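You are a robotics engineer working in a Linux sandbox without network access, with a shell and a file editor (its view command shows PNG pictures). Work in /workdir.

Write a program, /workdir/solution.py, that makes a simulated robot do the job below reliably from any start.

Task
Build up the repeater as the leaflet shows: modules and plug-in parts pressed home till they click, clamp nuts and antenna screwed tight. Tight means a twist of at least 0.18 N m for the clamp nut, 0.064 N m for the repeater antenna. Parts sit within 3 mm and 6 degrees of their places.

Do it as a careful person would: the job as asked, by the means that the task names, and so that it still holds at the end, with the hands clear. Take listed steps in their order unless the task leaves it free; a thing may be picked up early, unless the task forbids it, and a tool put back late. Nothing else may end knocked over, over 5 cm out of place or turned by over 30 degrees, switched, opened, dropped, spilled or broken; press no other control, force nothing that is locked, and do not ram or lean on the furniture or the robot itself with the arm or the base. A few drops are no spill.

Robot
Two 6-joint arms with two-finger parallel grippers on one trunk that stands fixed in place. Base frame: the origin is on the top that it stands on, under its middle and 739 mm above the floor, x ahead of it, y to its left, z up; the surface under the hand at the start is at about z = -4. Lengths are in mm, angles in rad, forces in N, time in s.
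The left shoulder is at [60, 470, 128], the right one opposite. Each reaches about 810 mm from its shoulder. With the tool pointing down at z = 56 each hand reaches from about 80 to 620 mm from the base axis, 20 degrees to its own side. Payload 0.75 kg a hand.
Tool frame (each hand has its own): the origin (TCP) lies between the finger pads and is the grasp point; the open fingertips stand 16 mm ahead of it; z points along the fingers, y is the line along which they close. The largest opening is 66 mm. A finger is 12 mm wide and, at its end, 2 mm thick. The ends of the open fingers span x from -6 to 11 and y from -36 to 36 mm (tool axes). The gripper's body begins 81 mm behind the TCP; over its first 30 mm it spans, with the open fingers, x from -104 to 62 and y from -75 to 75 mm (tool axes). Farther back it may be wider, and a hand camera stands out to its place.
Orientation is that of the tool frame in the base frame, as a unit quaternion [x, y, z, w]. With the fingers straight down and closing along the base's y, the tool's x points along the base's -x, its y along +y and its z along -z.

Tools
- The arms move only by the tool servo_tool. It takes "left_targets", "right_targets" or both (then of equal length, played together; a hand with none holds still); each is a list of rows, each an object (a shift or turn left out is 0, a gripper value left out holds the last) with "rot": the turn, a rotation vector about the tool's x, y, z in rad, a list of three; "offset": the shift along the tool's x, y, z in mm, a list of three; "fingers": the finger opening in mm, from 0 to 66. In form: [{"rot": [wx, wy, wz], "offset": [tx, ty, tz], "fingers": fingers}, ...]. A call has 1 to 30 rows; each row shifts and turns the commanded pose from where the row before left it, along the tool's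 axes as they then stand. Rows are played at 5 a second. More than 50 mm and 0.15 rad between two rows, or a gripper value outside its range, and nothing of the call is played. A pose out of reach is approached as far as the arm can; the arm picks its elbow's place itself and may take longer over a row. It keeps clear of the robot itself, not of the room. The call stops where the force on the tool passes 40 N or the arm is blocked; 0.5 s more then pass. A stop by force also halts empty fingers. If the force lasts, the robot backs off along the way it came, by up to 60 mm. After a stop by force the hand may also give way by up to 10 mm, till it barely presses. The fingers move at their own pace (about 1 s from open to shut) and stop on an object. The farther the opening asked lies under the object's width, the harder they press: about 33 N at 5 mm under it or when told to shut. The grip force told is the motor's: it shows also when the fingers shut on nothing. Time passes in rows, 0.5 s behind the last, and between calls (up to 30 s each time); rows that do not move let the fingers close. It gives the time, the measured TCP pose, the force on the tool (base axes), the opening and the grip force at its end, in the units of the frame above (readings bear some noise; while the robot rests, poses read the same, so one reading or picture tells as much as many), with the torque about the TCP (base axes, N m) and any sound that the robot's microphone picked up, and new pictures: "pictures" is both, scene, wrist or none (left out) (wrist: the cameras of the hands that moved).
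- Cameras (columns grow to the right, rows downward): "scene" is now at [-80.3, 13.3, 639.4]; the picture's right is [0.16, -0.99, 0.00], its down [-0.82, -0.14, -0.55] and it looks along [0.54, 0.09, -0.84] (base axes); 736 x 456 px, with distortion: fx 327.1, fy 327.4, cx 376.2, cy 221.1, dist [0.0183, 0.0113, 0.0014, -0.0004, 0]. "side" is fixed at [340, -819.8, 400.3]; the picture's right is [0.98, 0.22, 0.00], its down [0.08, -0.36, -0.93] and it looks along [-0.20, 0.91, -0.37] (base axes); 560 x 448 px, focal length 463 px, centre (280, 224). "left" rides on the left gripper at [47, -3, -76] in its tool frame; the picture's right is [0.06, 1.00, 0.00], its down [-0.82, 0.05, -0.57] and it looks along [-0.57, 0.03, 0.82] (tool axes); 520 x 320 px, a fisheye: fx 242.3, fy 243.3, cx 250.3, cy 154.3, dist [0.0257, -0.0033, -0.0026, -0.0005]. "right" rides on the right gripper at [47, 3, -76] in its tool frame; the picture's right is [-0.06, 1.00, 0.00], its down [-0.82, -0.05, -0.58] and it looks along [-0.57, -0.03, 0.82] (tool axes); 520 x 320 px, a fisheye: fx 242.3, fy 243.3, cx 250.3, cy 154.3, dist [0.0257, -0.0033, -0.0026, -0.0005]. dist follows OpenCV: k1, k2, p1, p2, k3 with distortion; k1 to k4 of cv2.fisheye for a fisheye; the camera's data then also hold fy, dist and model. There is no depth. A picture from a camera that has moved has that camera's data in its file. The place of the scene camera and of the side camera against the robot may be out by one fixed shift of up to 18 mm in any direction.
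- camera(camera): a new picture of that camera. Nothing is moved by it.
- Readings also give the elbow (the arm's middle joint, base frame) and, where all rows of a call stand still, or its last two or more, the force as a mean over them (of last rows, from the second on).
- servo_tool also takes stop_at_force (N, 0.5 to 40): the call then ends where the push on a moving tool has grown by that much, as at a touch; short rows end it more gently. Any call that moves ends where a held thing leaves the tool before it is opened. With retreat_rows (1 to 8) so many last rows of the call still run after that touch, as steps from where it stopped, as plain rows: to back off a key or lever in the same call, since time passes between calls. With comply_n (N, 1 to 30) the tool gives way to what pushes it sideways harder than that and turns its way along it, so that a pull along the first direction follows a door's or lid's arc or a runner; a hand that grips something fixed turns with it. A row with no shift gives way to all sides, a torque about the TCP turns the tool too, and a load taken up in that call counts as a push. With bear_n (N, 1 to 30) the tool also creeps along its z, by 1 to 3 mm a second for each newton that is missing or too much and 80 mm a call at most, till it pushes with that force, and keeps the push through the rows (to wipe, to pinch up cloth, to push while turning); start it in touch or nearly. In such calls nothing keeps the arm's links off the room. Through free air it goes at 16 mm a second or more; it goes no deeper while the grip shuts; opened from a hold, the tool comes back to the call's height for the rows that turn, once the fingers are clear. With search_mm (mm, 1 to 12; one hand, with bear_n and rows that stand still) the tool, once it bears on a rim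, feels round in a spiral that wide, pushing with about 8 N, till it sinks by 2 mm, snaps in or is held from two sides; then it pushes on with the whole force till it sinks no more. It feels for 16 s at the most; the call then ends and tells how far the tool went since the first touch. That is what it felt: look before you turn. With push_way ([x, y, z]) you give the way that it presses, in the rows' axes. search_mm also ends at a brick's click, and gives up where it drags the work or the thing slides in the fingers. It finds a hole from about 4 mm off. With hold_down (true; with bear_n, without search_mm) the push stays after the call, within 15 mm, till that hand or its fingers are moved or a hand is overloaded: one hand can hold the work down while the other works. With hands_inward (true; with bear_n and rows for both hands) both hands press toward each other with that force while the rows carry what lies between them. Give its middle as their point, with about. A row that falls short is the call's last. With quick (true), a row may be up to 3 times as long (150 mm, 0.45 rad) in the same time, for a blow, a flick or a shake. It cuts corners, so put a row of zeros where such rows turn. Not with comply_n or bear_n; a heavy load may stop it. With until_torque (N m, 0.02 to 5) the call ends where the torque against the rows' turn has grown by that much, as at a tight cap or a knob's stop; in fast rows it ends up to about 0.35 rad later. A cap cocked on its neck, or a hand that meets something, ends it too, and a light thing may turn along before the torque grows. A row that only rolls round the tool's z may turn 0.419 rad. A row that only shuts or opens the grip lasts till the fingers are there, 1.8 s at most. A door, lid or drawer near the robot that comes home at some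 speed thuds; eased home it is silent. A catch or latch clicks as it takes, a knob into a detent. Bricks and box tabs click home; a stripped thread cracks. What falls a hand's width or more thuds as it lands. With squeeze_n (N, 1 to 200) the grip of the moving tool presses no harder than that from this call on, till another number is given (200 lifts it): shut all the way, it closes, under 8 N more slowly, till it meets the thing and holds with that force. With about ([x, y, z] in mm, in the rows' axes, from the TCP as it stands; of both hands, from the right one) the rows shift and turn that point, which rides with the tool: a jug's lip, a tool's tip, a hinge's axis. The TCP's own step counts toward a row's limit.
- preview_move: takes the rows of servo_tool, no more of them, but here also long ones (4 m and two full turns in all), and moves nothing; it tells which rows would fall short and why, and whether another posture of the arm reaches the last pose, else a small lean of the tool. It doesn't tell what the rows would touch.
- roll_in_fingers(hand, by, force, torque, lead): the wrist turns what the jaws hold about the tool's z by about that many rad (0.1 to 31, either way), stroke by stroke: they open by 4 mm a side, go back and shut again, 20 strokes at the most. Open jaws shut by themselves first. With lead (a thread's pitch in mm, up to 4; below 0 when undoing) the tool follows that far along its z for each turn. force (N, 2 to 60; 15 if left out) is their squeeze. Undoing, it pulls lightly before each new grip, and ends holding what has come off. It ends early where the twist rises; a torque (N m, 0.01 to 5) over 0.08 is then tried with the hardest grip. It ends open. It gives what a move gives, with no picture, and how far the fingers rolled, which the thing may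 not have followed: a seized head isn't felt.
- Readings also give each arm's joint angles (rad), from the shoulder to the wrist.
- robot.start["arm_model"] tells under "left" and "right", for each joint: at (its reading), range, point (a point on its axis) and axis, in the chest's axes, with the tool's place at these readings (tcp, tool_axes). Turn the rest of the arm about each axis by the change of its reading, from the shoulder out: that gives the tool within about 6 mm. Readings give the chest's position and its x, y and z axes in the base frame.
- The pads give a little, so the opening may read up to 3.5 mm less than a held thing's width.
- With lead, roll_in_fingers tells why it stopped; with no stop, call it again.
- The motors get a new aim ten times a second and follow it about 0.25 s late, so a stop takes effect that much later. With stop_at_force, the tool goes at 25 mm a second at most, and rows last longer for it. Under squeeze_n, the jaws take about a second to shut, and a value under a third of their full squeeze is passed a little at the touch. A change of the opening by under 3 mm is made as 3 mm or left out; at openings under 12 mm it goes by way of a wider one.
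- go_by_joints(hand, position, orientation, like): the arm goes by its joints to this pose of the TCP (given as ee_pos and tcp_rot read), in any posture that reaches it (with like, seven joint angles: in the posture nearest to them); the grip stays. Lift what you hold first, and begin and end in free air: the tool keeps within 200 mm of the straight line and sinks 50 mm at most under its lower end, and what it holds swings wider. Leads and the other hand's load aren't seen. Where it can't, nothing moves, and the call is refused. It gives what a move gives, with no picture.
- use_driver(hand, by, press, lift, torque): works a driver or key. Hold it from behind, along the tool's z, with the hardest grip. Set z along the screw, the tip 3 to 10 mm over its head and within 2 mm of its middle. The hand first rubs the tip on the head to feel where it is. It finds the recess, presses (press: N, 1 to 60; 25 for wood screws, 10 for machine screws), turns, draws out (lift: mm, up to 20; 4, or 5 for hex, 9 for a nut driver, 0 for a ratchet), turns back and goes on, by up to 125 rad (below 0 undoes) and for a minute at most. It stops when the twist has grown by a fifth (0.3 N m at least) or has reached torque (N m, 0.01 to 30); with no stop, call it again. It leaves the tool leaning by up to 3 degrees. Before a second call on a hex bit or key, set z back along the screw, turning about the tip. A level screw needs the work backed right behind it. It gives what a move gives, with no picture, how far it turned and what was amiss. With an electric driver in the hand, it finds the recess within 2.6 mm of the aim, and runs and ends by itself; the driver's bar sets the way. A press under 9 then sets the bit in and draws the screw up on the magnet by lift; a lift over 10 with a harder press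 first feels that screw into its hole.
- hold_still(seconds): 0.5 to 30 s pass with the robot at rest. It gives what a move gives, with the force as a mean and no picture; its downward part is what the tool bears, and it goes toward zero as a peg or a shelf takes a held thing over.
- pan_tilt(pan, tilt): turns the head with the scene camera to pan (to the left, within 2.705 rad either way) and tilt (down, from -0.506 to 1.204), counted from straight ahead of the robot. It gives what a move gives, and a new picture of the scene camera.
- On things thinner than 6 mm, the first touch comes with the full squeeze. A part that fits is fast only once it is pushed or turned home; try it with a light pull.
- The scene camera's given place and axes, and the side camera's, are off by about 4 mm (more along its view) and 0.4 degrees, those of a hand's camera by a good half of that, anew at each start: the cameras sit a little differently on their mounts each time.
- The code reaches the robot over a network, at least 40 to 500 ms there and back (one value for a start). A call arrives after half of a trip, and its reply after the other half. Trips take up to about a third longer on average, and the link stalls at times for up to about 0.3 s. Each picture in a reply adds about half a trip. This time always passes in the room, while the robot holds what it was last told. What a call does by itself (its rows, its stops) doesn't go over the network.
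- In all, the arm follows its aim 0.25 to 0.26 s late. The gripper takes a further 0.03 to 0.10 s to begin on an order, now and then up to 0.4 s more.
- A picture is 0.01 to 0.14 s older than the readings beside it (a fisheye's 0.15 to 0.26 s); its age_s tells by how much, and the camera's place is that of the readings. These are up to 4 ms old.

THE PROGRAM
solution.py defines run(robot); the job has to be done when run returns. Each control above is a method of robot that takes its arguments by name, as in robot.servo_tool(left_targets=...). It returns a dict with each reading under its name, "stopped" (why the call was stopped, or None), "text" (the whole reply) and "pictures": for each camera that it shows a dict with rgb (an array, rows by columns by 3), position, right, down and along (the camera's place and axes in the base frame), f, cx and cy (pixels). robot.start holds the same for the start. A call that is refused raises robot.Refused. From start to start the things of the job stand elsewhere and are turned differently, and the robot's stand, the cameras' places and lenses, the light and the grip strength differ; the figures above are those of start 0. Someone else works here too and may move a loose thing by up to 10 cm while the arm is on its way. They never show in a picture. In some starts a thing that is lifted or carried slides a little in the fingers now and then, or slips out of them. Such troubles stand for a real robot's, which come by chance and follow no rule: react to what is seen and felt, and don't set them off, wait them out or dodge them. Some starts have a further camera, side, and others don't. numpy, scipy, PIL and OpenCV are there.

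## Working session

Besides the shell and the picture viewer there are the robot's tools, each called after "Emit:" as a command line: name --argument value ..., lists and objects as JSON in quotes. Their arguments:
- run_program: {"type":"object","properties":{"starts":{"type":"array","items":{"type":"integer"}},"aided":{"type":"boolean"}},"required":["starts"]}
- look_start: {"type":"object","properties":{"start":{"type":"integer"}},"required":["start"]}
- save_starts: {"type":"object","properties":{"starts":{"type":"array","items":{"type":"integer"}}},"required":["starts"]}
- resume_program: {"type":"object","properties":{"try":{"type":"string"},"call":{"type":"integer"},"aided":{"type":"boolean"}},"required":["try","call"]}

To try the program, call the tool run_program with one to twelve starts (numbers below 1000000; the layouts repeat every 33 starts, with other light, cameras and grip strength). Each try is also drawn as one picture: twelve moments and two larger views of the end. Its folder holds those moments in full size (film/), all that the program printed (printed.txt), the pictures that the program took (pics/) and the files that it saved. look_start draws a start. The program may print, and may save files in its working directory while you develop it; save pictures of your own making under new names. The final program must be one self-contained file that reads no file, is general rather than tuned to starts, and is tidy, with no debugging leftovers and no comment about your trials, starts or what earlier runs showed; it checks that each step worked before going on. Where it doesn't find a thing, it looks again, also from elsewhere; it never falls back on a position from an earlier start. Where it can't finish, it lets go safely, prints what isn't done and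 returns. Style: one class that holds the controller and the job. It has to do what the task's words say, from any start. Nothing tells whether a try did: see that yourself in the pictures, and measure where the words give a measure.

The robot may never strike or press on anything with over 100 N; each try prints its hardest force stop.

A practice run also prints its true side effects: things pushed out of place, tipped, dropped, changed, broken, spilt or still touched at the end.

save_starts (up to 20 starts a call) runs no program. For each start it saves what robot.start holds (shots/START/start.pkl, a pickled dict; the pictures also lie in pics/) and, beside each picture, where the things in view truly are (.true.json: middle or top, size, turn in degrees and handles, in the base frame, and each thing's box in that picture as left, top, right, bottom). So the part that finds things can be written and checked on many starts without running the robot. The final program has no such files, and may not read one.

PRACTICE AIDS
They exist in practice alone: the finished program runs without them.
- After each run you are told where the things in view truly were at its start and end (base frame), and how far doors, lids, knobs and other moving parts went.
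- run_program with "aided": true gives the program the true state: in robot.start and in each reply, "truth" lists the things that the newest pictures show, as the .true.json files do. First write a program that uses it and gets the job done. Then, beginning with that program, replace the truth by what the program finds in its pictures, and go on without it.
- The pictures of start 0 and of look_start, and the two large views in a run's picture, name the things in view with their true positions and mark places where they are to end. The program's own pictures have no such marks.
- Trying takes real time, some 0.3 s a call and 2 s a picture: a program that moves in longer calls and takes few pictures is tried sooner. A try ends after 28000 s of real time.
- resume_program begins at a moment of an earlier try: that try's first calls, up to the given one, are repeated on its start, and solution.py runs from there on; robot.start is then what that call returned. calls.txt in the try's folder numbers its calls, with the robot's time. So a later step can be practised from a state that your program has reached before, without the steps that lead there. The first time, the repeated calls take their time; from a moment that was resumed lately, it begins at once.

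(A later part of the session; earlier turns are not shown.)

```bash
cd /workdir && cat src/p0_head.py src/p1_geometry.py src/p2_arm.py
```

```text
"""Builds up the repeater as its leaflet shows.

Every thing is found by fitting the edges of a model of it to the pictures.
The same fits calibrate the arms and tell how a part sits in the fingers.
Lengths are in mm, angles in rad, forces in N; poses are 4 x 4 matrices.
"""
import itertools
from types import SimpleNamespace as Record

import cv2
import numpy as np
from scipy import ndimage
from scipy.sparse import csgraph
from scipy.spatial.transform import Rotation


# ---------------------------------------------------------------- geometry

DEG = np.pi / 180
EX, EY, EZ = np.eye(3)


def unit(v):
    return v / (np.linalg.norm(v, axis=-1, keepdims=True) + 1e-12)


def dot(a, b):
    return (a * b).sum(-1)


def norm(v):
    return np.linalg.norm(v, axis=-1)


def wrap(angle, period=2 * np.pi):
    return (angle + period / 2) % period - period / 2


def shift(x=0.0, y=0.0, z=0.0):
    """A pose, or an array of them, that is shifted and not turned."""
    pose = np.zeros(np.broadcast(x, y, z).shape + (4, 4)) + np.eye(4)
    pose[..., 0, 3], pose[..., 1, 3], pose[..., 2, 3] = x, y, z
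    return pose


def turn(axis, angle):
    """A pose, or an array of them, that is turned about the axis "x", "y" or "z"."""
    i, j = {"x": (1, 2), "y": (2, 0), "z": (0, 1)}[axis]
    pose = np.zeros(np.shape(angle) + (4, 4)) + np.eye(4)
    pose[..., i, i] = pose[..., j, j] = np.cos(angle)
    pose[..., j, i], pose[..., i, j] = np.sin(angle), -np.sin(angle)
    return pose


def pose_of(position, axes):
    pose = np.eye(4)
    pose[:3, :3], pose[:3, 3] = axes, position
    return pose


def inverse(pose):
    return np.linalg.inv(pose)


def motion(step):
    """The pose for a shift and a rotation vector, six numbers in all."""
    return pose_of(step[:3], cv2.Rodrigues(np.array(step[3:6], float))[0])


def step_of(pose):
    """The inverse of motion()."""
    return np.r_[pose[:3, 3], Rotation.from_matrix(pose[:3, :3]).as_rotvec()]


def nudged(pose, step):
    """The pose shifted and turned about its own origin, in the outer axes."""
    return pose_of(pose[:3, 3] + step[:3], motion(step)[:3, :3] @ pose[:3, :3])


def difference(pose, origin):
    """The step for which nudged(origin, step) is the pose."""
    return step_of(pose_of(pose[:3, 3] - origin[:3, 3], pose[:3, :3] @ origin[:3, :3].T))


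def between(start, end, stride, swing=0.1):
    """Poses on the straight way from one pose to another, without the first."""
    step = difference(end, start)
    count = int(max(norm(step[:3]) / stride, norm(step[3:]) / swing)) + 1
    return np.array([nudged(start, step * (k + 1) / count) for k in range(count)])


def place(pose, points):
    """Points of a frame, or of each of an array of frames, in the outer frame."""
    offset = pose[..., :3, 3] if np.ndim(points) == 1 else pose[..., None, :3, 3]
    return np.asarray(points) @ np.swapaxes(pose[..., :3, :3], -1, -2) + offset


def heading(vector):
    return np.arctan2(vector[..., 1], vector[..., 0])

# ---------------------------------------------------------------- the arms

SHOULDERS = {"left": np.array([60, 470, 128.0]), "right": np.array([60, -470, 128.0])}
HANDS = list(SHOULDERS)
ELBOW_OFFSET, UPPER_ARM, FOREARM, HAND_LENGTH = 59.55, 300.0, 300.0, 199.75
JOINTS_LOW = np.array([-2.2, -1.5, 0.42, -2.95, 0.3, -2.97])
JOINTS_HIGH = np.array([2.2, 1.17, 2.85, 2.95, 2.15, 2.97])
PARKED = np.array([0, -0.85, 1.9, 0, 1.7, 0])
STIFFNESS = np.array([100, 245, 335, 91, 205, 20]) * 1e3
# A joint trails its aim by this much, and by a share of its sag.
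FRICTION, FRICTION_SHARE = np.array([2.2, 3.3, 3.2, 1.5, 2.7, 2.5]) * 1e-3, 0.53


def arm_frames(hand, joints):
    """The poses of the upper arm, the forearm and the tool."""
    q = np.moveaxis(joints, -1, 0)
    upper = shift(*SHOULDERS[hand]) @ turn("z", q[0]) @ turn("y", q[1])
    fore = upper @ shift(ELBOW_OFFSET, 0, UPPER_ARM) @ turn("y", q[2] - np.pi / 2)
    wrist = fore @ shift(FOREARM) @ turn("x", q[3]) @ turn("y", q[4]) @ turn("x", q[5])
    return upper, fore, wrist @ shift(HAND_LENGTH) @ turn("y", np.pi / 2)


def tool_at(hand, joints):
    return arm_frames(hand, joints)[2]


def joints_for(hand, pose):
    """The joint angles for tool poses; the elbow is out of its range where they are too far."""
    axes = (pose @ turn("y", -np.pi / 2))[..., :3, :3]
    wrist = pose[..., :3, 3] - HAND_LENGTH * axes[..., 0] - SHOULDERS[hand]
    out, up, span, link = norm(wrist[..., :2]), wrist[..., 2], norm(wrist), np.hypot(ELBOW_OFFSET, UPPER_ARM)
    lean = np.arctan2(out, up) - np.arccos(np.clip((link ** 2 + span ** 2 - FOREARM ** 2) / (2 * link * span), -1, 1))
    bend = np.arctan2(out - link * np.sin(lean), up - link * np.cos(lean)) % (2 * np.pi)
    shoulder = lean - np.arctan2(ELBOW_OFFSET, UPPER_ARM)
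    m = (turn("y", np.pi / 2 - bend) @ turn("z", -heading(wrist)))[..., :3, :3] @ axes
    return np.stack([heading(wrist), shoulder, bend - shoulder, np.arctan2(m[..., 1, 0], -m[..., 2, 0]),
                     np.arccos(np.clip(m[..., 0, 0], -1, 1)), np.arctan2(m[..., 0, 1], m[..., 0, 2])], -1)


def sag_of(hand, joints, push):
    """How far the soft joints give under the arm's weight, while the fingertips push down with a force."""
    _, fore, tool = arm_frames(hand, joints + 1e-5 * np.eye(7, 6))
    energy = 12.2 * fore[:, 2, 3] + 2660 * fore[:, 2, 0] + 580 * tool[:, 2, 2] - push * place(tool, FINGER_TIP)[:, 2]
    return (energy[6] - energy[:6]) / 1e-5 / STIFFNESS


def joint_room(joints):
    """How far the joint that is nearest to the end of its range is from it."""
    return np.minimum(joints - JOINTS_LOW, JOINTS_HIGH - joints).min(-1)


def rows_for(change):
    """How many rows a change of the joint angles takes."""
    change = abs(change)
    return np.maximum.reduce([change.sum(-1) / 0.19, change.max(-1) / 0.11, change[..., :3].sum(-1) / 0.09])


def joint_path(start, end):
    """Joint angles from start to end, without the first, in steps that make one row each."""
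    return np.linspace(start, end, int(rows_for(end - start)) + 2)[1:]


# Cross-sections of a finger: z, least x, greatest x, and its inner and outer face beyond the opening.
FINGER = np.array([(-75, -25, 24, 7, 21), (-50, -25, 28, 6.5, 21), (-40, -21.5, 23, 5.5, 20),
                   (-14, -12, 16.5, 3, 13), (16.4, -1.1, 8.6, 0, 2.3)])
HAND_CAMERA = np.array([47, 0, -76])
FINGER_TIP, PAD = np.array([3.75, 0, 16.4]), np.array([3.5, 0, 11])
# Balls (x, y, z, radius) that hold the gripper's body, its cameras and the forearm, with room to spare.
HAND_BALLS = np.array([(x, y, -97, 24) for x in (-12, 12) for y in (-64, -32, 0, 32, 64)]
                      + [(50, 0, -89, 20), (-84, -10, -112, 34), (-84, 10, -112, 34), (-40, -22, -122, 30),
                         (-40, 22, -122, 30), (0, 0, -135, 42), (0, 0, -168, 42), (0, 0, -200, 45)])
FOREARM_BALLS = np.array([(x, 0, 0, 48) for x in range(0, 280, 45)])


def finger_corners(width, levels):
    """The corners of both fingers' cross-sections, by finger, level and corner."""
    low, high, inner, outer = (np.interp(levels, FINGER[:, 0], FINGER[:, k]) for k in range(1, 5))
    return np.array([[np.c_[x, side * (width / 2 + y), levels] for x in (low, high) for y in (inner, outer)]
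                     for side in (-1, 1)]).swapaxes(1, 2)


def finger_balls(width):
    corners = finger_corners(width, np.array([16.4, 12, 7, 1, -6, -14, -22, -31, -40, -50, -62, -75]))
    points = np.concatenate([corners, corners[:, :, 1::2].mean(2, keepdims=True)], 2).reshape(-1, 3)
    return np.c_[points, (16.4 - points[:, 2]) * 0.04]


def balls_at(pose, balls):
    centres = place(pose, balls[:, :3])
    return np.concatenate([centres, 0 * centres[..., :1] + balls[:, 3:]], -1)


def clearance(balls, bodies, cap=30.0):
    """For each set of balls its least distance, up to the cap, from the (model, pose) bodies."""
    flat = balls.reshape(-1, 4)
    gaps = np.full(len(flat), cap)
    if not len(flat):
        return np.zeros(balls.shape[:-2])
    low, high = (flat[:, :3] - flat[:, 3:] - cap).T.copy(), (flat[:, :3] + flat[:, 3:] + cap).T.copy()
    least, most = low.min(1), high.max(1)
    for shape, pose in bodies:
        for box in shape.boxes:
            middle, half = place(pose, (box[0] + box[1]) / 2), (box[1] - box[0]) / 2
            reach = abs(pose[:3, :3]) @ half
            if (least > middle + reach).any() or (most < middle - reach).any():
                continue
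            near = np.flatnonzero(low[2] < middle[2] + reach[2])
            for k in (0, 1):
                near = near[(low[k, near] < middle[k] + reach[k]) & (high[k, near] > middle[k] - reach[k])]
            out = abs((flat[near, :3] - middle) @ pose[:3, :3]) - half
            gaps[near] = np.minimum(gaps[near], norm(np.maximum(out, 0)) + np.minimum(out.max(1), 0) - flat[near, 3])
    return gaps.reshape(balls.shape[:-1]).min(-1)
```

```bash
cd /workdir && cat src/p3_vision.py
```

```text
# ---------------------------------------------------------------- pictures

PAINTS = {
    "red": (128, 42, 36), "blue": (45, 67, 124), "green": (42, 87, 47), "yellow": (176, 142, 33),
    "orange": (174, 80, 36), "purple": (79, 49, 112), "teal": (42, 113, 112), "pink": (185, 93, 120),
    "brown": (76, 50, 37), "beige": (182, 164, 123), "gold": (176, 150, 102),
    "light": None, "dark": None, "any": None,
}
PAINT_NAMES = list(PAINTS)


def make_view(picture):
    """A picture with its lens and the camera's pose as the robot reads it."""
    left, _, right = np.linalg.svd(np.stack([picture[k] for k in ("right", "down", "along")], 1))
    rgb, fisheye = np.asarray(picture["rgb"], np.float32), picture.get("model") == "fisheye"
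    v, u = np.indices(rgb.shape[:2])
    return balanced(Record(
        rgb=rgb, pose=pose_of(picture["position"], left @ right),
        focal=np.array([picture["f"], picture.get("fy", picture["f"])]), centre=np.array([picture["cx"], picture["cy"]]),
        dist=np.array(picture.get("dist", np.zeros(5)), float), fisheye=fisheye, slopes={}, leniency=0.3,
        clear=np.hypot(u - picture["cx"], v - picture["cy"]) * fisheye < 1.09 * picture["f"]))


def balanced(view):
    """Takes the colour cast out of a view, by the grey things on the bench."""
    pixels = np.argwhere(view.clear[::6, ::6])[:, ::-1] * 6
    colours = view.rgb[pixels[:, 1], pixels[:, 0]]
    colours = colours[(rays_of(view, pixels)[:, 2] < -0.5) & (abs(chroma(colours)) < 0.11)
                      & (colours.min(1) > 65) & (colours.max(1) < 250)]
    cast = np.median(colours / colours.mean(1, keepdims=True), 0) if len(colours) > 40 else 1
    view.rgb = cv2.GaussianBlur(view.rgb / cast, (0, 0), 0.7)
    return view


def project(view, points):
    """Pixels of points that are given in the camera's frame."""
    x, y, z = np.moveaxis(points, -1, 0)
    k = view.dist
    if view.fisheye:
        r = np.hypot(x, y) + 1e-9
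        angle = np.minimum(np.arctan2(r, z), 1.6)
        a2 = angle * angle
        gain = angle * (1 + a2 * (k[0] + a2 * (k[1] + a2 * (k[2] + a2 * k[3])))) / r
        u, v = x * gain, y * gain
    else:
        x, y = x / np.maximum(z, 1), y / np.maximum(z, 1)
        r2 = np.minimum(x * x + y * y, 3.5)
        gain = 1 + r2 * (k[0] + r2 * (k[1] + r2 * k[4]))
        u = x * gain + 2 * k[2] * x * y + k[3] * (r2 + 2 * x * x)
        v = y * gain + k[2] * (r2 + 2 * y * y) + 2 * k[3] * x * y
    return np.stack([u, v], -1) * view.focal + view.centre


def pixels_of(view, points):
    return project(view, place(inverse(view.pose), points))


def rays_of(view, pixels):
    """Directions in the base frame along which pixels look."""
    matrix = np.array([[view.focal[0], 0, view.centre[0]], [0, view.focal[1], view.centre[1]], [0, 0, 1]])
    undistort = cv2.fisheye.undistortPoints if view.fisheye else cv2.undistortPoints
    flat = undistort(np.asarray(pixels, float).reshape(-1, 1, 2), matrix, view.dist).reshape(-1, 2)
    return unit(np.c_[flat, np.ones(len(flat))] @ view.pose[:3, :3].T)


def on_level(view, pixels, height):
    rays = rays_of(view, pixels)
    return view.pose[:3, 3] + rays * (height - view.pose[2, 3]) / np.minimum(rays[:, 2:], -1e-3)


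def lookup(image, pixels):
    """Values of the nearest pixels; zero outside the image."""
    u, v = np.rint(pixels[..., 0]).astype(int), np.rint(pixels[..., 1]).astype(int)
    inside = (u >= 2) & (v >= 2) & (u < image.shape[1] - 2) & (v < image.shape[0] - 2)
    return image[v * inside, u * inside] * inside


def sample(image, pixels):
    return cv2.remap(image, pixels.astype(np.float32), None, cv2.INTER_LINEAR, borderMode=cv2.BORDER_REPLICATE)


def chroma(rgb):
    """Hue and saturation as a complex number that shading leaves alone."""
    r, g, b = np.moveaxis(np.asarray(rgb, np.float32), -1, 0)
    return (r - (g + b) / 2 + 0.866j * (g - b)) / (r + g + b + 25)


def likeness(rgb, paint):
    """Is about one higher on the paint than beside it."""
    if PAINTS[paint] is None:
        return np.log(rgb.mean(-1) + 12) * (-3 if paint == "dark" else 3)
    ratio = chroma(rgb) / chroma(PAINTS[paint])
    return np.clip(1.3 * (ratio.real - 2 * np.maximum(abs(ratio.imag) - 0.1, 0)), 0, 1.2)


# ---------------------------------------------------------------- models

def strokes(start, end, front, back, paint, radius=0.0, spacing=2.5):
    """Samples of an edge that shows while its front face is seen and its back face is not."""
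    start, end = np.array(start, float), np.array(end, float)
    length = np.linalg.norm(end - start)
    count = int(np.clip(round(length / spacing), 1, 16))
    points = start + np.outer((np.arange(count) + 0.8) / (count + 0.6), end - start)
    rest = np.r_[unit(end - start), front, back, radius, length / count, PAINT_NAMES.index(paint), 1]
    return np.c_[points, np.tile(rest, (count, 1))]


def model(*pieces):
    """Edges to fit and boxes that fill space, of several pieces together."""
    edges = []
    for piece in pieces:
        others = [box for other in pieces if other is not piece and piece.boxes for box in other.boxes]
        points, others = piece.edges[:, None, :3], np.reshape(others, (-1, 2, 3))
        edges.append(piece.edges[~((points > others[:, 0] - 0.2) & (points < others[:, 1] + 0.2)).all(2).any(1)])
    boxes = [box for piece in pieces for box in piece.boxes]
    return Record(edges=np.vstack(edges), boxes=boxes, radius=norm(np.abs(boxes).max(1)).max() + 2)


def weighted(piece, weight):
    """The piece, with edges that count more or less than others."""
    piece.edges[:, 15] = weight
    return piece


def mark(corners, paint):
    """A flat patch; its corners run anticlockwise as it is seen."""
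    corners = np.array(corners, float)
    normal = unit(np.cross(corners[1] - corners[0], corners[2] - corners[1]))
    return Record(boxes=[], edges=np.vstack(
        [strokes(a, b, normal, -normal, paint, spacing=2) for a, b in zip(corners, np.roll(corners, -1, 0))]))


def oblong(middle, width, height, paint, across=EX, up=EY):
    return mark([middle + i * width / 2 * across + j * height / 2 * up
                 for i, j in ((-1, -1), (1, -1), (1, 1), (-1, 1))], paint)


def disc(middle, diameter, paint, up=EY):
    count = int(np.clip(diameter * 1.5, 10, 24))
    angles = np.arange(count)[:, None] * 2 * np.pi / count
    return mark(middle + diameter / 2 / np.cos(np.pi / count) * (np.cos(angles) * EX + np.sin(angles) * up), paint)


def solid(low, high):
    return Record(edges=np.zeros((0, 16)), boxes=[np.array([low, high], float)])


def block(width, depth, foot, top, paint, rounding=0.0, x=0.0, y=0.0):
    """A box with rounded edges."""
    middle, half = np.array([x, y, (foot + top) / 2]), np.array([width, depth, top - foot]) / 2
    edges = []
    for front, back in itertools.permutations([EX, EY, EZ, -EX, -EY, -EZ], 2):
        along = np.cross(front, back)
        if along.any():
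            centre, reach = middle + (front + back) * (half - rounding), along * (half - rounding)
            edges.append(strokes(centre - reach, centre + reach, front, back, paint, rounding))
    return Record(edges=np.vstack(edges), boxes=[np.array([middle - half, middle + half])])


def rod(diameter, foot, top, paint, x=0.0, y=0.0):
    """An upright cylinder."""
    low, high, radius = np.array([x, y, foot]), np.array([x, y, top]), diameter / 2
    edges = [strokes(a, b, 0 * EX, 0 * EX, paint, radius, 2) for a, b in ((low, high), (high, low))]
    for end, facing in ((high, 1), (low, -1)):
        near = disc(end, diameter, paint, facing * EY).edges
        near[:, 9:12] = unit(near[:, :3] - end)
        far = np.c_[near[:, :3], -near[:, 3:6], near[:, 9:12], near[:, 6:9], near[:, 12:]]
        edges += [near, far]
    half = np.array([radius, radius, 0])
    return Record(edges=np.vstack(edges), boxes=[np.array([low - half, high + half])])


def hidden(eye, points, boxes, margin, inside):
    """Which points have a box, grown by the margin, between them and the eye, or else lie inside one if that counts."""
    way = 1 / (eye - points + 1e-9).T
    result = np.zeros(len(points), bool)
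    for low, high in boxes:
        near, far = (low - margin - points).T * way, (high + margin - points).T * way
        enter, leave = np.maximum.reduce(list(np.minimum(near, far))), np.minimum.reduce(list(np.maximum(near, far)))
        result |= (enter < leave) & ((leave if inside else enter) > 0) & (enter < 1)
    return result


def unhidden(eye, points, hiders):
    """Which points the eye sees past the (model, pose) hiders."""
    seen = np.ones(len(points), bool)
    if not len(points):
        return seen
    middle = points.mean(0)
    way, breadth = eye - middle, norm(points - middle).max()
    for shape, pose in hiders:
        offset = pose[:3, 3] - middle
        if norm(offset - way * np.clip(offset @ way / (way @ way), 0, 1)) < breadth + shape.radius:
            into = inverse(pose)
            seen &= ~hidden(place(into, eye), place(into, points), shape.boxes, 1.0, True)
    return seen


def outline(sight):
    """The edge samples of a model that a view shows, and how they move with the model."""
    view, edges = sight.view, sight.model.edges
    pose = inverse(sight.camera) @ sight.pose
    eye = inverse(pose)[:3, 3]
    gaze = unit(edges[:, :3] - eye)
    front, back = dot(gaze, edges[:, 6:9]), dot(gaze, edges[:, 9:12])
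    flat = dot(edges[:, 6:9], edges[:, 9:12]) < -0.9
    shown = (front <= np.where(flat, -0.2, 0)) & (back >= 0)
    edges, gaze = edges[shown], gaze[shown]
    outward = unit(np.cross(gaze, edges[:, 3:6]))
    own = edges[:, :3] + outward * edges[:, 12:13]
    points = place(pose, own)
    pixels = project(view, points)
    keep = lookup(view.clear, pixels) & ~hidden(eye, own, sight.model.boxes, 0.15, False)
    whole = edges[keep, 13].sum()
    keep[keep] = unhidden(sight.camera[:3, 3], place(sight.pose, own[keep]), sight.hiders)
    edges, points, pixels = edges[keep], points[keep], pixels[keep]
    flow = np.stack([project(view, points + 0.01 * axis) - pixels for axis in np.eye(3)], -1) / 0.01
    tangent = np.einsum("nij,nj->ni", flow, edges[:, 3:6] @ pose[:3, :3].T)
    flow = np.concatenate([flow, np.cross((points - pose[:3, 3])[:, None], flow)], -1)
    return Record(pixels=pixels, normals=unit(np.c_[-tangent[:, 1], tangent[:, 0]]), flow=flow,
                  weights=np.minimum(norm(tangent) * edges[:, 13] / 4, 1) * edges[:, 15],
                  paints=edges[:, 14].astype(int), unhidden=edges[:, 13].sum() / (whole + 1e-9))


def find_edges(view, line, reach):
    """How far along its normal each sample's edge lies in the picture, and how clear it is."""
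    span = int(np.ceil(reach.max())) + 4
    steps = np.arange(-span, span + 0.1, 0.5)
    colours = sample(view.rgb, line.pixels[:, None] + line.normals[:, None] * steps[:, None])
    fall = np.zeros(colours.shape[:2])
    for index in np.unique(line.paints):
        level = likeness(colours[line.paints == index], PAINT_NAMES[index])
        drop = level[:, :-6] - level[:, 6:]
        fall[line.paints == index, 3:-3] = abs(drop) if PAINT_NAMES[index] == "any" else drop
    change = norm(np.log((colours[:, :-6] + 12) / (colours[:, 6:] + 12)))
    fall[:, 3:-3] = np.maximum(fall[:, 3:-3], view.leniency * np.tanh(2.5 * change))
    peak = (fall >= np.roll(fall, 1, 1)) & (fall >= np.roll(fall, -1, 1)) & (abs(steps) <= reach[:, None])
    merit = np.where(peak, np.tanh(1.5 * fall) * np.exp(-0.7 * (steps / reach[:, None]) ** 2), 0)
    rows = np.arange(len(merit))
    best = np.clip(merit.argmax(1), 6, len(steps) - 7)
    near = colours[rows[:, None], best[:, None] + np.arange(-6, 7)]
    level = dot(near, (near[:, 3] - near[:, 9])[:, None])
    slope = level[:, :-2] - level[:, 2:]
    top = slope[:, 2:-2].argmax(1) + 2
    before, at, after = (slope[rows, top + k] for k in (-1, 0, 1))
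    fine = np.clip(0.5 * (before - after) / np.minimum(before - 2 * at + after, -1e-6), -1, 1)
    clarity = np.clip((fall[rows, best] - 0.12) / 0.35, 0, 1) * (merit[rows, best] > 0)
    return steps[best] + 0.5 * (top - 5 + fine), clarity


def edge_field(view, paint):
    """For each pixel the direction in which the paint ends nearby, as a complex number."""
    if paint not in view.slopes:
        level = cv2.GaussianBlur(likeness(view.rgb, paint).astype(np.float32), (0, 0), 1.3)
        slope = -(cv2.Sobel(level, -1, 1, 0) + 1j * cv2.Sobel(level, -1, 0, 1))
        view.slopes[paint] = (slope / np.hypot(abs(slope), 0.7) * view.clear).astype(np.complex64)
    return view.slopes[paint]


def agreement(view, line, shifts, skip):
    """How much of an outline lies on edges after each shift of its samples, of which some are skipped."""
    pixels, normals, weights, paints = (a[::skip] for a in (line.pixels, line.normals, line.weights, line.paints))
    score, pixels = np.zeros(len(shifts)), pixels + shifts
    for index in np.unique(paints):
        some = paints == index
        slope = lookup(edge_field(view, PAINT_NAMES[index]), pixels[:, some]) * (normals[some] @ [1, -1j])
        along = abs(slope.real) if PAINT_NAMES[index] == "any" else slope.real
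        score += np.maximum(along - abs(slope.imag), 0) @ weights[some] * skip
    return score


def rough_guesses(sights, lines, flows, count):
    """The likeliest parameters, from a grid along the directions that move the picture most."""
    flow = np.concatenate(flows)
    _, sizes, ways = np.linalg.svd(flow.reshape(-1, flow.shape[-1]) / np.sqrt(len(flow)), full_matrices=False)
    wide = min(int((sizes > 1.6).sum()), 4)
    if not wide:
        return [np.zeros(flow.shape[-1])]
    pitch = max(2.2, (np.prod(5 * sizes[:wide]) / 24000) ** (1 / wide))
    axes = [np.arange(-int(2.6 * size / pitch), int(2.6 * size / pitch) + 1) * pitch for size in sizes[:wide]]
    grid = np.stack(np.meshgrid(*axes), -1).reshape(-1, wide)
    grid = grid[np.linalg.norm(grid / sizes[:wide], axis=1) <= 2.9]
    trials = (grid / sizes[:wide]) @ ways[:wide]
    score, skip = np.zeros(len(trials)), 1 + len(flow) // 170
    for sight, line, flow in zip(sights, lines, flows):
        score += agreement(sight.view, line, np.tensordot(trials, flow[::skip], (1, 2)), skip)
    score = score / (sum(line.weights.sum() for line in lines) + 1e-9) - 0.006 * dot(trials, trials)
    guesses, floor = [], 0.7 * score.max()
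    while len(guesses) < count and (not guesses or score.max() > floor):
        best = score.argmax()
        guesses.append(trials[best])
        score[np.linalg.norm(grid - grid[best], axis=1) < 2.5 * pitch] = -np.inf
    return guesses


def sight_of(view, shape, pose, camera=None, hiders=()):
    """A model at a pose as a view should show it; hiders are (model, pose) pairs."""
    return Record(view=view, model=shape, pose=pose, camera=view.pose if camera is None else camera, hiders=hiders)


def fit(sights_at, spread, tries=3):
    """Finds the parameters for which the sights that sights_at() lists match their pictures.

    The spread tells how far the parameters may be from zero: one deviation for each, or a
    root of their covariance. The share in the result is the part of the edges that was found.
    """
    root = np.diag(spread) if np.ndim(spread) == 1 else np.asarray(spread)
    size = root.shape[1]

    def relative(scaled):
        return [inverse(sight.camera) @ sight.pose for sight in sights_at(root @ scaled)]

    base = relative(np.zeros(size))
    moves = np.stack([[difference(a, b) * 1e3 for a, b in zip(relative(1e-3 * axis), base)]
                      for axis in np.eye(size)], -1)

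    def settle(scaled):
        for reach in (6, 4, 3, 2.5, 2.5):
            tolerance = max(0.3 * reach, 0.8)
            stiffness, pull = np.zeros((size, size)), np.zeros(size)
            found, sought = [], []
            for sight, move in zip(sights_at(root @ scaled), moves):
                line = outline(sight)
                sought.append(line.weights.sum())
                if not len(line.pixels):
                    found.append(0.0)
                    continue
                gaps, clarity = find_edges(sight.view, line, np.full(len(line.pixels), reach))
                slopes = np.einsum("ni,nij->nj", line.normals, line.flow) @ move
                weights = line.weights * clarity / (1 + (gaps / tolerance) ** 2) ** (1 if reach > 3 else 2)
                weights = weights / (0.25 + 0.01 * weights.sum())
                stiffness += slopes.T @ (slopes * weights[:, None])
                pull += slopes.T @ (gaps * weights)
                found.append((line.weights * clarity / (1 + (gaps / 1.2) ** 4)).sum())
            scaled = scaled + np.linalg.solve(stiffness + np.eye(size), pull - scaled)
        found, sought = np.array(found), np.array(sought)
        return Record(x=root @ scaled, cov=root @ np.linalg.inv(stiffness + np.eye(size)) @ root.T,
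                      share=found.sum() / (sought.sum() + 1), shares=found / (sought + 1),
                      found=found, sought=sought, strain=np.linalg.norm(scaled))

    sights = sights_at(np.zeros(len(root)))
    lines = [outline(sight) for sight in sights]
    guesses = [np.zeros(size)]
    if tries and sum(len(line.pixels) for line in lines):
        guesses = rough_guesses(sights, lines, [line.flow @ move for line, move in zip(lines, moves)], tries)
    return max(map(settle, guesses), key=lambda result: result.share - 0.004 * result.strain ** 2)



def plan_of(view, frame, xs, ys):
    """The picture redrawn from above on the frame's xy plane, and where the view has that plane clear."""
    x, y = np.meshgrid(xs, ys)
    points = place(inverse(view.pose) @ frame, np.c_[x.ravel(), y.ravel(), 0 * x.ravel()]).reshape(*x.shape, 3)
    pixels = project(view, points)
    return sample(view.rgb, pixels), lookup(view.clear, pixels) & (points[..., 2] > 0)


def cover(view, hulls, margin):
    """Marks the convex hulls of sets of points, in the camera's frame, as not clear."""
    covered = np.zeros(view.clear.shape, np.uint8)
    for points in hulls:
        cv2.fillConvexPoly(covered, cv2.convexHull(np.rint(project(view, points)).astype(np.int32)), 1)
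    view.clear &= cv2.dilate(covered, cv2.getStructuringElement(cv2.MORPH_ELLIPSE, (2 * margin + 1,) * 2)) == 0
    view.slopes.clear()
```

```bash
cd /workdir && cat src/p4_things.py src/p5_kit.py src/p5b_find.py
```

```text
# ---------------------------------------------------------------- the bench and the kit
# The bench's frame and the chassis's lie on the table under the chassis: x to the right, y to the rear.

def at(x, y, z):
    return np.array([x, y, z], float)


BAYS = {"red": -78, "blue": -26, "green": 26, "yellow": 78}
BAY_FLOOR, CHASSIS_TOP, MODULE_TOP, STUD_TOP = 12.0, 40.0, 72.0, 88.3
POST_X, POST_Y, BAR_REST = 116.0, 46.0, 12.0
SOCKET = at(117.8, -50.1, 50.5)
TRAY_AT = at(300, 10, 18)


def chassis_model():
    pieces = [solid((-136, y - 7, 0), (136, y + 7, CHASSIS_TOP - 0.6)) for y in (-68.5, 67.5)]
    ribs = np.r_[-136, np.add.outer(list(BAYS.values()), (-16.8, 16.8)).ravel(), 136]
    pieces += [solid((a, -75, 0), (b, 75, CHASSIS_TOP - 0.6)) for a, b in ribs.reshape(-1, 2)]
    for paint, x in BAYS.items():
        pieces += [oblong(at(x, -0.9, CHASSIS_TOP - 0.5), 33.7, 122.1, "dark"), oblong(at(x, 0, 13), 8.5, 60.5, "light"),
                   oblong(at(x, -75.6, 32.5), 32.4, 9.1, paint, up=EZ)]
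    for x in (-POST_X, POST_X):
        pieces += [disc(at(x, POST_Y, MODULE_TOP + 0.3), 14.1, "light"),
                   solid((x - 6, POST_Y - 6, 0), (x + 6, POST_Y + 6, MODULE_TOP)),
                   solid((x - 2.3, POST_Y - 2.3, 0), (x + 2.3, POST_Y + 2.3, STUD_TOP))]
    return model(*pieces, disc(SOCKET, 18.2, "light"), solid(SOCKET - (8, 8, 12), SOCKET + (8, 8, 0)),
                 solid(SOCKET - (2.5, 2.5, 0), SOCKET + (2.5, 2.5, 9)), solid((-136, -75, 0), (136, 75, BAY_FLOOR - 0.5)))


def tray_model():
    pieces = [oblong(TRAY_AT, 240, 209.8, "light"), solid(TRAY_AT - (120, 105, 18), TRAY_AT + (120, 105, 0))]
    pieces += [disc(TRAY_AT + (x + dx, -80.1, 0), 6.7, "dark") for x in (-90, -30, 30) for dx in (-17, 17)]
    pieces += [oblong(TRAY_AT + (x, -27, 0), 14.1, 7, "dark") for x in (-90, -30, 30, 90)]
    return model(*pieces, *(oblong(TRAY_AT + (x, 26, 0), 22.2, 5, "dark") for x in (-90, -30)))


def fingers_model(width):
    """The edges of the fingers that their own camera sees against what lies behind."""
    edges = []
    for ends in ([(14.84, 15, -14), (8.58, 2.53, 16.37)], [(8.58, 0, 16.37), (-1.09, 0, 16.38)],
                 [(-1.09, 0, 16.38), (-17.57, 4.48, -30)]):
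        ends = np.array(ends) + width / 2 * EY
        edges += [strokes(*pair, 0 * EX, 0 * EX, "dark", spacing=1.5) for pair in (ends, ends[::-1] * (1, -1, 1))]
    return Record(edges=np.vstack(edges), boxes=[])


CHASSIS, TRAY = chassis_model(), tray_model()
TABLE = model(solid((-1500, -1500, -100), (1500, 1500, 0)))
ROOM = model(solid((-800, -900, 0), (-600, 500, 900)), solid((-800, 362, 0), (1500, 600, 900)))
OTHER_KIT = model(solid((485, -48, 0), (730, 92, 22)), solid((485, -85, 15), (730, 115, 50)),
                  solid((640, -90, 0), (730, 110, 90)), solid((715, -150, 0), (1400, 400, 330)))
LEAFLET = model(solid((-215, 0, -120), (215, 300, 0)))
LEAFLET_AT = shift(0, 152, 0) @ turn("x", 56 * DEG)
STAND = model(solid((-50, -50, 0), (50, 50, 60)), solid((-25, -58, 0), (25, 58, 45)), solid((-58, -25, 0), (58, 25, 45)),
              solid((-200, -30, 0), (28, 30, 200)), solid((-250, -60, 200), (0, 60, 720)),
              *(solid((-190, y - 70, 0), (130, y + 70, 80)) for y in (-470, 470)),
              *(solid((15, y - 55, 0), (105, y + 55, 170)) for y in (-470, 470)),
              *(solid((-200, y - 104, -20), (160, y + 104, 3)) for y in (-470, 470)))


def pinches(frame, width, points, angles, depths, final=True, cost=0.0):
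    """Grasps that close along a frame's y, come from its z turned by an angle, and reach a depth past a point.

    Each row holds the tool's pose in the part's frame, the width, a cost and whether the part can be
    seated from it. Earlier points and depths are preferred.
    """
    rows = []
    for (i, point), angle, (k, depth), flip in itertools.product(enumerate(points), angles, enumerate(depths), (0, np.pi)):
        pose = shift(*point) @ frame @ turn("y", np.pi + angle * DEG) @ turn("z", flip) @ shift(*(depth * EZ - FINGER_TIP))
        rows.append(np.r_[pose.ravel(), width, cost + 0.35 * i + 0.3 * k, final])
    return np.array(rows)


def fits_hand(shape, rows):
    """Which grasps keep the hand off the part, and the fingertips too when it stands off."""
    poses, body = rows[:, :16].reshape(-1, 4, 4), [(shape, np.eye(4))]
    return ((clearance(balls_at(poses, HAND_BALLS), body) > 8)
            & (clearance(balls_at(poses, finger_balls(rows[0, 16] + 4)), body) > 1)
            & (clearance(balls_at(poses @ shift(z=-STANDOFF), finger_balls(0)), body) > 6))


STANDOFF = 48.0
ACROSS_X, ACROSS_Y, ACROSS_Z = turn("z", np.pi / 2), np.eye(4), turn("x", np.pi / 2)
UPRIGHT, UPSIDE_DOWN = np.eye(4), turn("x", np.pi)
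ON_BACK, ON_FRONT = turn("x", -np.pi / 2), turn("x", np.pi / 2)
ON_LEFT, ON_RIGHT = turn("y", -np.pi / 2), turn("y", np.pi / 2)


def part_of(name, kind, paint, shape, seat, depth, grasps, rests, turns, spots=()):
    """A part of the kit: its seat in the chassis's frame, how deep it goes in, and in how many turns it looks alike."""
    low, high = np.min(shape.boxes, (0, 1)), np.max(shape.boxes, (0, 1))
    corners = np.array(list(itertools.product(*zip(low, high))))
    skin = np.array(list(itertools.product(*(np.linspace(a, b, int((b - a) / 16) + 2) for a, b in zip(low, high)))))
    middle, grasps = (low + high) / 2, np.vstack([rows[fits_hand(shape, rows)] for rows in grasps])
    slant = np.arccos(unit(place(grasps[:, :16].reshape(-1, 4, 4), HAND_CAMERA))[:, 2]) / DEG
    views = 0.04 * np.maximum(abs(slant - 34) - 16, 0) + 5 * (slant > 55)
    return Record(
        proud={"module": 10.0, "nut": depth, "antenna": depth}.get(kind, 2.0), lift=75.0 if kind == "module" else 40.0,
        name=name, kind=kind, paint=paint, model=shape, seat=shift(*seat), depth=depth, spots=np.reshape(spots, (-1, 7)),
        middle=middle, size=high - low, top=high[2], balls=np.c_[skin, np.zeros(len(skin))],
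        rests=[shift(z=-place(rest, corners - middle)[:, 2].min()) @ rest @ shift(*-middle) for rest in rests],
        twins=turn("z", np.arange(turns) * 2 * np.pi / turns),
        grasps=Record(poses=grasps[:, :16].reshape(-1, 4, 4), widths=grasps[:, 16], costs=grasps[:, 17],
                      final=grasps[:, 18] > 0, views=views),
        stands=[], holder=None, pose=None, seated=False)


def module(name, paint, slot):
    body = block(32, 119.3, 2.5, 59.9, paint, 0.9)
    body.edges = body.edges[body.edges[:, 8] > -0.5]
    at_foot = body.edges[:, 11] < -0.5
    body.edges[at_foot, 9:12] = -body.edges[at_foot, 6:9]
    body.boxes = solid((-16, -60, 0), (16, 60, 60)).boxes
    pieces = [body, oblong(at(0, 32.7, 60), 24.8, 6.3, "dark"), oblong(at(0, -60, 46.1), 29.8, 9.3, "light", up=EZ)]
    pieces += [disc(at(x, -60, z), 4, "light", EZ) for x in (-11, 11) for z in (34.1, 55)]
    pieces += [oblong(at(16 * side, 0, 30), 70.2, 30.3, "light", side * EY, EZ) for side in (-1, 1)]
    pieces += [disc(at(x, LINK_Y, 60), 5.3, "dark") for x in (-9, 9) if abs(BAYS[paint] + x) < 80]
    pieces += [oblong(at(0, FRONT_Y, 60), *slot, "dark"),
               rod(4.3, 60, 70, "light", y=REAR_Y) if paint == "green" else oblong(at(0, REAR_Y, 60), *slot, "dark")]
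    spots = [(x, 60 * side, z, 0, side, 0, side) for x in (-8, -4, 0, 4, 8) for z in (44, 48) for side in (-1, 1)]
    spots += [(x, y, 30 + 30 * side, 0, 0, side, side) for x in (-8, 8) for y in (-38, -25, 0, 25, 42) for side in (-1, 1)]
    grasps = [pinches(ACROSS_X, 32, [(0, 0, 42), (0, -18, 42), (0, 18, 42)], range(-180, 180, 10), [3]),
              pinches(ACROSS_Z, 60, [(0, -4, 30), (0, -30, 30), (0, 34, 30)], range(0, 360, 10), [3, -4], final=False)]
    return part_of(name, "module", paint, model(*pieces), (BAYS[paint], 0, BAY_FLOOR), CHASSIS_TOP - BAY_FLOOR, grasps,
                   [ON_LEFT, ON_RIGHT, UPRIGHT, UPSIDE_DOWN, ON_BACK, ON_FRONT], 1, spots)


def plug(name, kind, paint, shape, x, y, body, depth):
    """A flat plug-in part; its frame lies under the middle of its body."""
    width, thickness, height = body
    span = height if kind == "link" else height + depth
    grasps = [pinches(ACROSS_X, width, [(0, 0, height - d) for d in (11, 8.5, 6)], np.arange(-135, 136, 7.5), [4, 2, 0]),
              pinches(ACROSS_Y, thickness, [(0, 0, height - 12)], range(-30, 31, 15), [0], cost=0.3),
              pinches(ACROSS_Z, span, [(0, 0, height - span / 2)], range(0, 360, 15), [3, 1], final=False, cost=1.5)]
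    part = part_of(name, kind, paint, shape, (x, y, MODULE_TOP), depth, grasps, [ON_BACK, ON_LEFT, UPSIDE_DOWN], 2)
    part.rests, part.stands = part.rests[:1], part.rests[1:] + [UPRIGHT]
    return part


def on_faces(thickness, z, width, height, paint):
    """Print or trim on both faces of a flat part."""
    return [oblong(at(0, side * thickness / 2, z), width, height, paint, -side * EX, EZ) for side in (-1, 1)]


def link(name, paint, x):
    shape = model(weighted(block(43.8, 11.7, 0, 19.8, paint, 2.3), 0.5 if paint == "dark" else 1),
                  *(weighted(rod(4.2, -9.7, 0, "gold", x), 1.5) for x in (-17, 17)),
                  *on_faces(12.1, 11, 20, 6.4, "dark" if paint == "light" else "light"))
    return plug(name, "link", paint, shape, x, LINK_Y, (44, 12, 20), 10)


def fuse(name, y):
    shape = model(block(25.8, 9, 0, 19.9, "beige", 1), block(20.3, 3.7, -8, 1.5, "light", 1.5))
    return plug(name, "fuse", "beige", shape, BAYS["red"], y, (26, 9, 20), 8)


def crystal(name, paint, bay, y):
    shape = model(block(19.5, 10.3, -0.5, 23.4, paint, 2.5), *on_faces(11.4, 1, 20.7, 2.9, "light"),
                  block(12, 5.7, -8.4, 1, "gold", 1.5), solid((-10, -5.5, 0), (10, 5.5, 2)))
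    return plug(name, "crystal", paint, shape, BAYS[bay], y, (20, 11, 24), 8)


def plan_key():
    shape = model(block(18, 9.2, 0, 34.2, "red", 2.5), block(12, 5.7, -8.4, 1, "gold", 1.5))
    part = plug("plan key", "key", "red", shape, BAYS["green"], FRONT_Y, (18, 9, 34), 8)
    part.holder = TRAY_AT + (90, -80, 0)
    return part


def knob():
    grasps = [pinches(ACROSS_X, 20, [(0, 0, 9)], np.arange(-180, 180, 7.5), [4, 1])]
    return part_of("squelch knob", "knob", "dark", model(rod(19.3, 0, 17.6, "dark")), (BAYS["green"], REAR_Y, MODULE_TOP), 10,
                   grasps, [UPRIGHT, ON_BACK], 24)


def nut(name, x):
    shape = model(disc(at(0, 0, 14), 24.9, "any"), disc(at(0, 0, 14), 6, "dark"), disc(at(0, 0, 4), 24.9, "any", -EY),
                  disc(at(0, 0, 0), 13, "any", -EY), disc(at(0, 0, 0), 6, "dark", -EY),
                  solid((-12.5, -12.5, 4), (12.5, 12.5, 14)), solid((-6, -6, 0), (6, 6, 4)))
    grasps = [pinches(ACROSS_X, 25, [(0, 0, 9)], np.arange(-180, 180, 7.5), [3.5, 2, 0])]
    return part_of(name, "nut", "light", shape, (x, POST_Y, MODULE_TOP + 10), STUD_TOP - MODULE_TOP - 10, grasps,
                   [UPRIGHT, UPSIDE_DOWN, ON_BACK], 24)


def antenna():
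    shape = model(rod(12.3, 12, 84, "dark"), rod(15, 0, 12, "dark"))
    grasps = [pinches(ACROSS_X, 12, [(0, 0, 60), (0, 0, 45)], range(-75, 76, 15), [3])]
    part = part_of("antenna", "antenna", "dark", shape, SOCKET, 3.5, grasps, [ON_BACK], 24)
    part.stands, part.holder = [shift(z=-12)], TRAY_AT + (90, 80, 0)
    return part


def clamp_bar():
    shape = model(oblong(at(0, 0, 10), 255.5, 15.4, "light"), solid((-128, -8, 0), (128, 8, 10)),
                  *(disc(at(x, 0, 10), 6.6, "dark") for x in (-POST_X, POST_X)))
    grasps = [pinches(ACROSS_Y, 16, [(0, 0, 5), (-15, 0, 5), (15, 0, 5)], range(-30, 31, 10), [2.5, 1])]
    return part_of("clamp bar", "bar", "light", shape, (0, POST_Y, MODULE_TOP), STUD_TOP - MODULE_TOP, grasps, [UPRIGHT], 2)


LINK_Y, FRONT_Y, REAR_Y = -48, -16, 14


def kit():
    """The parts in the leaflet's order."""
    return [module("power module", "red", (21.4, 4.5)), module("receiver module", "blue", (12.7, 6.1)),
            module("control module", "green", (12.7, 6.1)), module("transmitter module", "yellow", (12.7, 6.1)),
            clamp_bar(), nut("left clamp nut", -POST_X), nut("right clamp nut", POST_X),
            link("orange link", "orange", -52), link("white link", "light", 0), link("black link", "dark", 52),
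            fuse("rear fuse", REAR_Y), fuse("front fuse", FRONT_Y),
            crystal("teal crystal", "teal", "blue", REAR_Y), crystal("purple crystal", "purple", "blue", FRONT_Y),
            crystal("brown crystal", "brown", "yellow", REAR_Y), crystal("pink crystal", "pink", "yellow", FRONT_Y),
            knob(), plan_key(), antenna()]


RESTING, LEANING = np.array([3, 3, 0.9, 0.01, 0.01, 0.08]), np.array([3, 3, 5, 0.2, 0.2, 0.1])
GRID = 4.0


def glance(view, shape, pose, reach, hiders=(), plane=(EX, EY)):
    """Slides a model in a plane by up to the reach; gives the best agreement with the picture, and its pose."""
    line = outline(sight_of(view, shape, pose, hiders=hiders))
    if len(line.pixels) < 8:
        return 0.0, pose
    pitch = 2.0 / np.median(norm(line.flow[:, 0, :3]))
    steps = np.arange(-int(reach / pitch), int(reach / pitch) + 1) * pitch
    slides = np.stack(np.meshgrid(steps, steps), -1).reshape(-1, 2) @ plane
    skip = 1 + len(line.pixels) // 90
    scores = agreement(view, line, np.tensordot(slides @ view.pose[:3, :3], line.flow[::skip, :, :3], (1, 2)), skip)
    return scores.max() / (line.weights.sum() + 3) * line.unhidden ** 0.5, shift(*slides[scores.argmax()]) @ pose


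def markings(views, part, pose, hiders):
    """How well the painted and the bare spots bear out a module's front and its top, each from -1 to 1."""
    points, normals = place(pose, part.spots[:, :3]), part.spots[:, 3:6] @ pose[:3, :3].T
    votes, counts, bare, axes = 0, 1, chroma((100, 96, 88)), abs(part.spots[:, 4:6])
    for view in views:
        pixels, eye = pixels_of(view, points), view.pose[:3, 3]
        seen = (dot(unit(eye - points), normals) > 0.25) & lookup(view.clear, pixels) & unhidden(eye, points, hiders)
        strength = ((chroma(sample(view.rgb, pixels[None])[0]) - bare) / (chroma(PAINTS[part.paint]) - bare)).real
        votes += seen * np.clip((strength - 0.23) / 0.14, -1, 1) * part.spots[:, 6] @ axes
        counts += seen @ axes
    return votes / counts


def credit(view, part, pose, hiders):
    """How far a fit is to be believed: less where the paint within its outline is wrong or much is hidden."""
    line = outline(sight_of(view, part.model, pose, hiders=hiders))
    own = np.isin(line.paints, [PAINT_NAMES.index(part.paint), PAINT_NAMES.index("any")])
    if not own.any():
        return 0.0
    inset = np.clip(2.5 * norm(line.flow[own, :1, :3]), 1.5, 4)
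    found = chroma(sample(view.rgb, (line.pixels[own] - inset * line.normals[own])[None])[0])
    if PAINTS[part.paint] is None:
        return min(1, 0.3 + np.mean(abs(found) < 0.085)) * line.unhidden ** 0.6
    ratio = found / chroma(PAINTS[part.paint])
    return min(1, 0.3 + 1.4 * np.mean((abs(np.angle(ratio)) < 0.2) & (abs(abs(ratio) - 0.9) < 0.55))) * line.unhidden ** 0.2


def refit(views, part, pose, spread, hiders=(), tries=2):
    """The part's pose near a guess; the spread is that of shifts of its middle and of turns about it."""
    middle, back = pose @ shift(*part.middle), shift(*-part.middle)

    def sights_at(x):
        errors = shift(*np.r_[x[6:], 0, 0, 0].reshape(-1, 3).T)
        return [sight_of(view, part.model, nudged(middle, x) @ back, error @ view.pose, hiders)
                for view, error in zip(views, errors)]

    root = np.eye(3 + 3 * len(views))
    root[:6, :6] = np.diag(spread) if np.ndim(spread) == 1 else spread
    result = fit(sights_at, root, tries)
    result.pose = nudged(middle, result.x) @ back
    return result


def best_of(views, part, poses, reach, spread, hiders=(), plane=(EX, EY), unlikely=lambda pose: 0):
    """Fits from the few poses that look likeliest at a glance at the last view."""
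    guesses = sorted((glance(views[-1], part.model, pose, reach, hiders, plane) for pose in poses),
                     key=lambda guess: unlikely(guess[1]) - guess[0])
    return [refit(views, part, pose, spread, hiders, 0) for _, pose in guesses[:3 + len(poses) // 15]]


def floats(part, pose, supports):
    """Whether the part would fall from this pose, as nothing is near under its middle or under both its ends."""
    skin, middle = place(pose, part.balls[:, :3]), place(pose, part.middle)
    under = np.r_[middle + (skin - middle) * 0.9, [middle]]
    borne = skin[:, 2].min() - on_top(under, supports)[:, 2] < 6 + BAR_REST * (part.kind == "bar")
    return not (borne[-1] or (borne[:-1] & borne[-2::-1]).any())


def recognise(views, part, feet, reach, hiders=(), guesses=()):
    """The likeliest way for the part to rest near one of some points on its supports, or near a guess."""
    boxlike, poses = part.kind == "module", []
    step = np.clip(0.045 * norm(views[-1].pose[:3, 3] - feet[0]) / part.size.max(), 0.05, 0.3)
    for foot, rest in itertools.product(feet, part.rests[::1 + boxlike] + part.stands):
        turns = 2 if boxlike else len(part.twins) if abs(rest[2, 2]) > 0.9 else 1
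        poses += list(shift(*foot) @ turn("z", np.arange(0, 6.28 / turns, step)) @ rest)

    def unlikely(pose):
        return 0.15 * (part.holder is None and max(pose[2, :3] @ rest[2, :3] for rest in part.rests) < 0.7)

    def merit(result):
        result.belief = result.share * max(credit(view, part, result.pose, hiders) for view in views)
        result.belief *= 0.5 if floats(part, result.pose, hiders) else 1
        return result.belief - unlikely(result.pose)

    best = max(best_of(views, part, poses, reach, RESTING, hiders, unlikely=unlikely), key=merit)
    best = max(best, *(refit(views, part, pose, RESTING, hiders) for pose in (*guesses, best.pose)), key=merit)
    if 0.4 * (not guesses) < best.belief < 0.8:
        leaning = max((refit(views, part, pose, LEANING, hiders, 3) for pose in (*guesses, best.pose)), key=merit)
        best = leaning if leaning.belief > best.belief + 0.12 else best
    best.sure = True
    if boxlike:
        flips = [best.pose @ shift(z=30) @ turn(axis, np.pi) @ shift(z=-30) for axis in "xyz"]
        results = [best] + [refit(views, part, flip, RESTING, hiders, 0) for flip in flips]
        best = max(results, key=lambda result: merit(result) + 0.15 * markings(views, part, result.pose, hiders).sum())
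        best.sure = markings(views, part, best.pose, hiders).min() > 0.45
    return best


def on_top(points, supports):
    """The points, raised or lowered to the highest of the (model, pose) supports at each."""
    level = np.full(points.shape[:-1], -np.inf)
    for shape, pose in supports:
        own, flat = place(inverse(pose), points), np.argsort(abs(pose[2, :3]))[:2]
        for box in shape.boxes:
            over = ((own[..., flat] > box[0, flat]) & (own[..., flat] < box[1, flat])).all(-1)
            level[over] = np.maximum(level[over], place(pose, box)[:, 2].max())
    return np.concatenate([points[..., :2], level[..., None]], -1)


def drape(view, ground, hiders):
    """The view's colours on a grid of points, and how much each of them counts."""
    points = place(inverse(view.pose), ground)
    pixels = project(view, points)
    seen = lookup(view.clear, pixels) & (points[..., 2] > 0)
    seen[seen] = unhidden(view.pose[:3, 3], ground[seen], hiders)
    steepness = (view.pose[2, 3] - ground[..., 2]) / norm(points)
    return sample(view.rgb, pixels), np.float32(seen * np.maximum(steepness - 0.3, 0) * (300 / norm(points)) ** 2)


def paint_map(drapes, ground, paint):
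    """How much each point of the grid stands out in the paint from its surroundings at the same height."""
    total, tiers = 0, np.rint(ground[..., 2] - ground[..., 2].min())
    gain = np.where((tiers == TRAY_AT[2]) & (paint == "light"), 4, 1)
    plain = PAINTS[paint] is None or paint in ("beige", "brown")
    for colours, weights in drapes:
        level = np.float32(likeness(colours, paint))
        for tier, limit in itertools.product(np.unique(tiers), (np.inf, 1, 0.5) if plain else ()):
            some = np.float32((tiers == tier) & (weights > 0) & (abs(level) < limit))
            level -= (tiers == tier) * cv2.blur(level * some, (31, 31)) / (cv2.blur(some, (31, 31)) + 1e-4)
        total += weights * np.clip(gain * level, 0, 1.5)
    return total / (sum(weights for _, weights in drapes) + 0.01)


def blobs(image, part, count):
    """The cells of a paint map in which the part's footprint stands out most; longer streaks don't count."""
    width, length = np.sort(part.size)[1:] / 2 / GRID
    x, y = np.mgrid[(slice(-int(length) - 4, int(length) + 5),) * 2]
    yaws = np.arange(0, np.pi, min(0.2, 0.6 * width / length))[:, None, None]
    along, across = abs(x * np.cos(yaws) + y * np.sin(yaws)), abs(y * np.cos(yaws) - x * np.sin(yaws))
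    image = image - np.max([cv2.morphologyEx(image, cv2.MORPH_OPEN, np.uint8(line))
                            for line in (along < length + 3.5) & (across < 0.5)], 0)
    score = np.zeros_like(image)
    for out in np.maximum(along - length, across - width):
        inner, ring = out < 0, (out > 1) & (out < 4)
        score = np.maximum(score, cv2.filter2D(image, -1, inner / inner.sum() - 0.8 * ring / ring.sum()))
    peaks = np.argwhere((score == ndimage.maximum_filter(score, int(width + length) + 1)) & (score > 0.06))
    return peaks[np.argsort(-score[tuple(peaks.T)])[:count]]


def find_grip(view, part, tool, grip, expected):
    """How a part sits in the fingers, and whether it has left the grip that it had."""
    spread = np.kron(np.eye(2), tool[:3, :3]) * [1.5, 0.6, 1.5, 0.012, 0.02, 0.012]
    result = refit([view], part, tool @ grip, spread)
    if result.share > expected - 0.08 and result.strain < 2.5:
        return result, False
    x, z, angle = (a.ravel() for a in np.meshgrid(range(-18, 19, 6), range(-12, 25, 6), np.arange(-24, 25, 8) * DEG))
    pivot = tool @ shift(*PAD)
    poses = pivot @ shift(x, 0, z) @ turn("y", angle) @ shift(*-PAD) @ grip
    poses = poses[(abs(place(inverse(poses), pivot[:3, 3]) - part.middle) < part.size / 2 + 7).all(1)]

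    def unlikely(pose):
        step = step_of(inverse(pivot) @ pose @ inverse(grip) @ shift(*PAD))
        return 0.004 * norm(step[:3]) + 0.4 * norm(step[3:])

    slid = best_of([view], part, poses, 3.5, spread * [2, 1, 2, 1, 2.5, 1], plane=tool[:3, :3:2].T, unlikely=unlikely)
    slid = max(slid, key=lambda result: result.share - unlikely(result.pose))
    return slid if slid.share - unlikely(slid.pose) > result.share - unlikely(result.pose) + 0.03 else result, True
```

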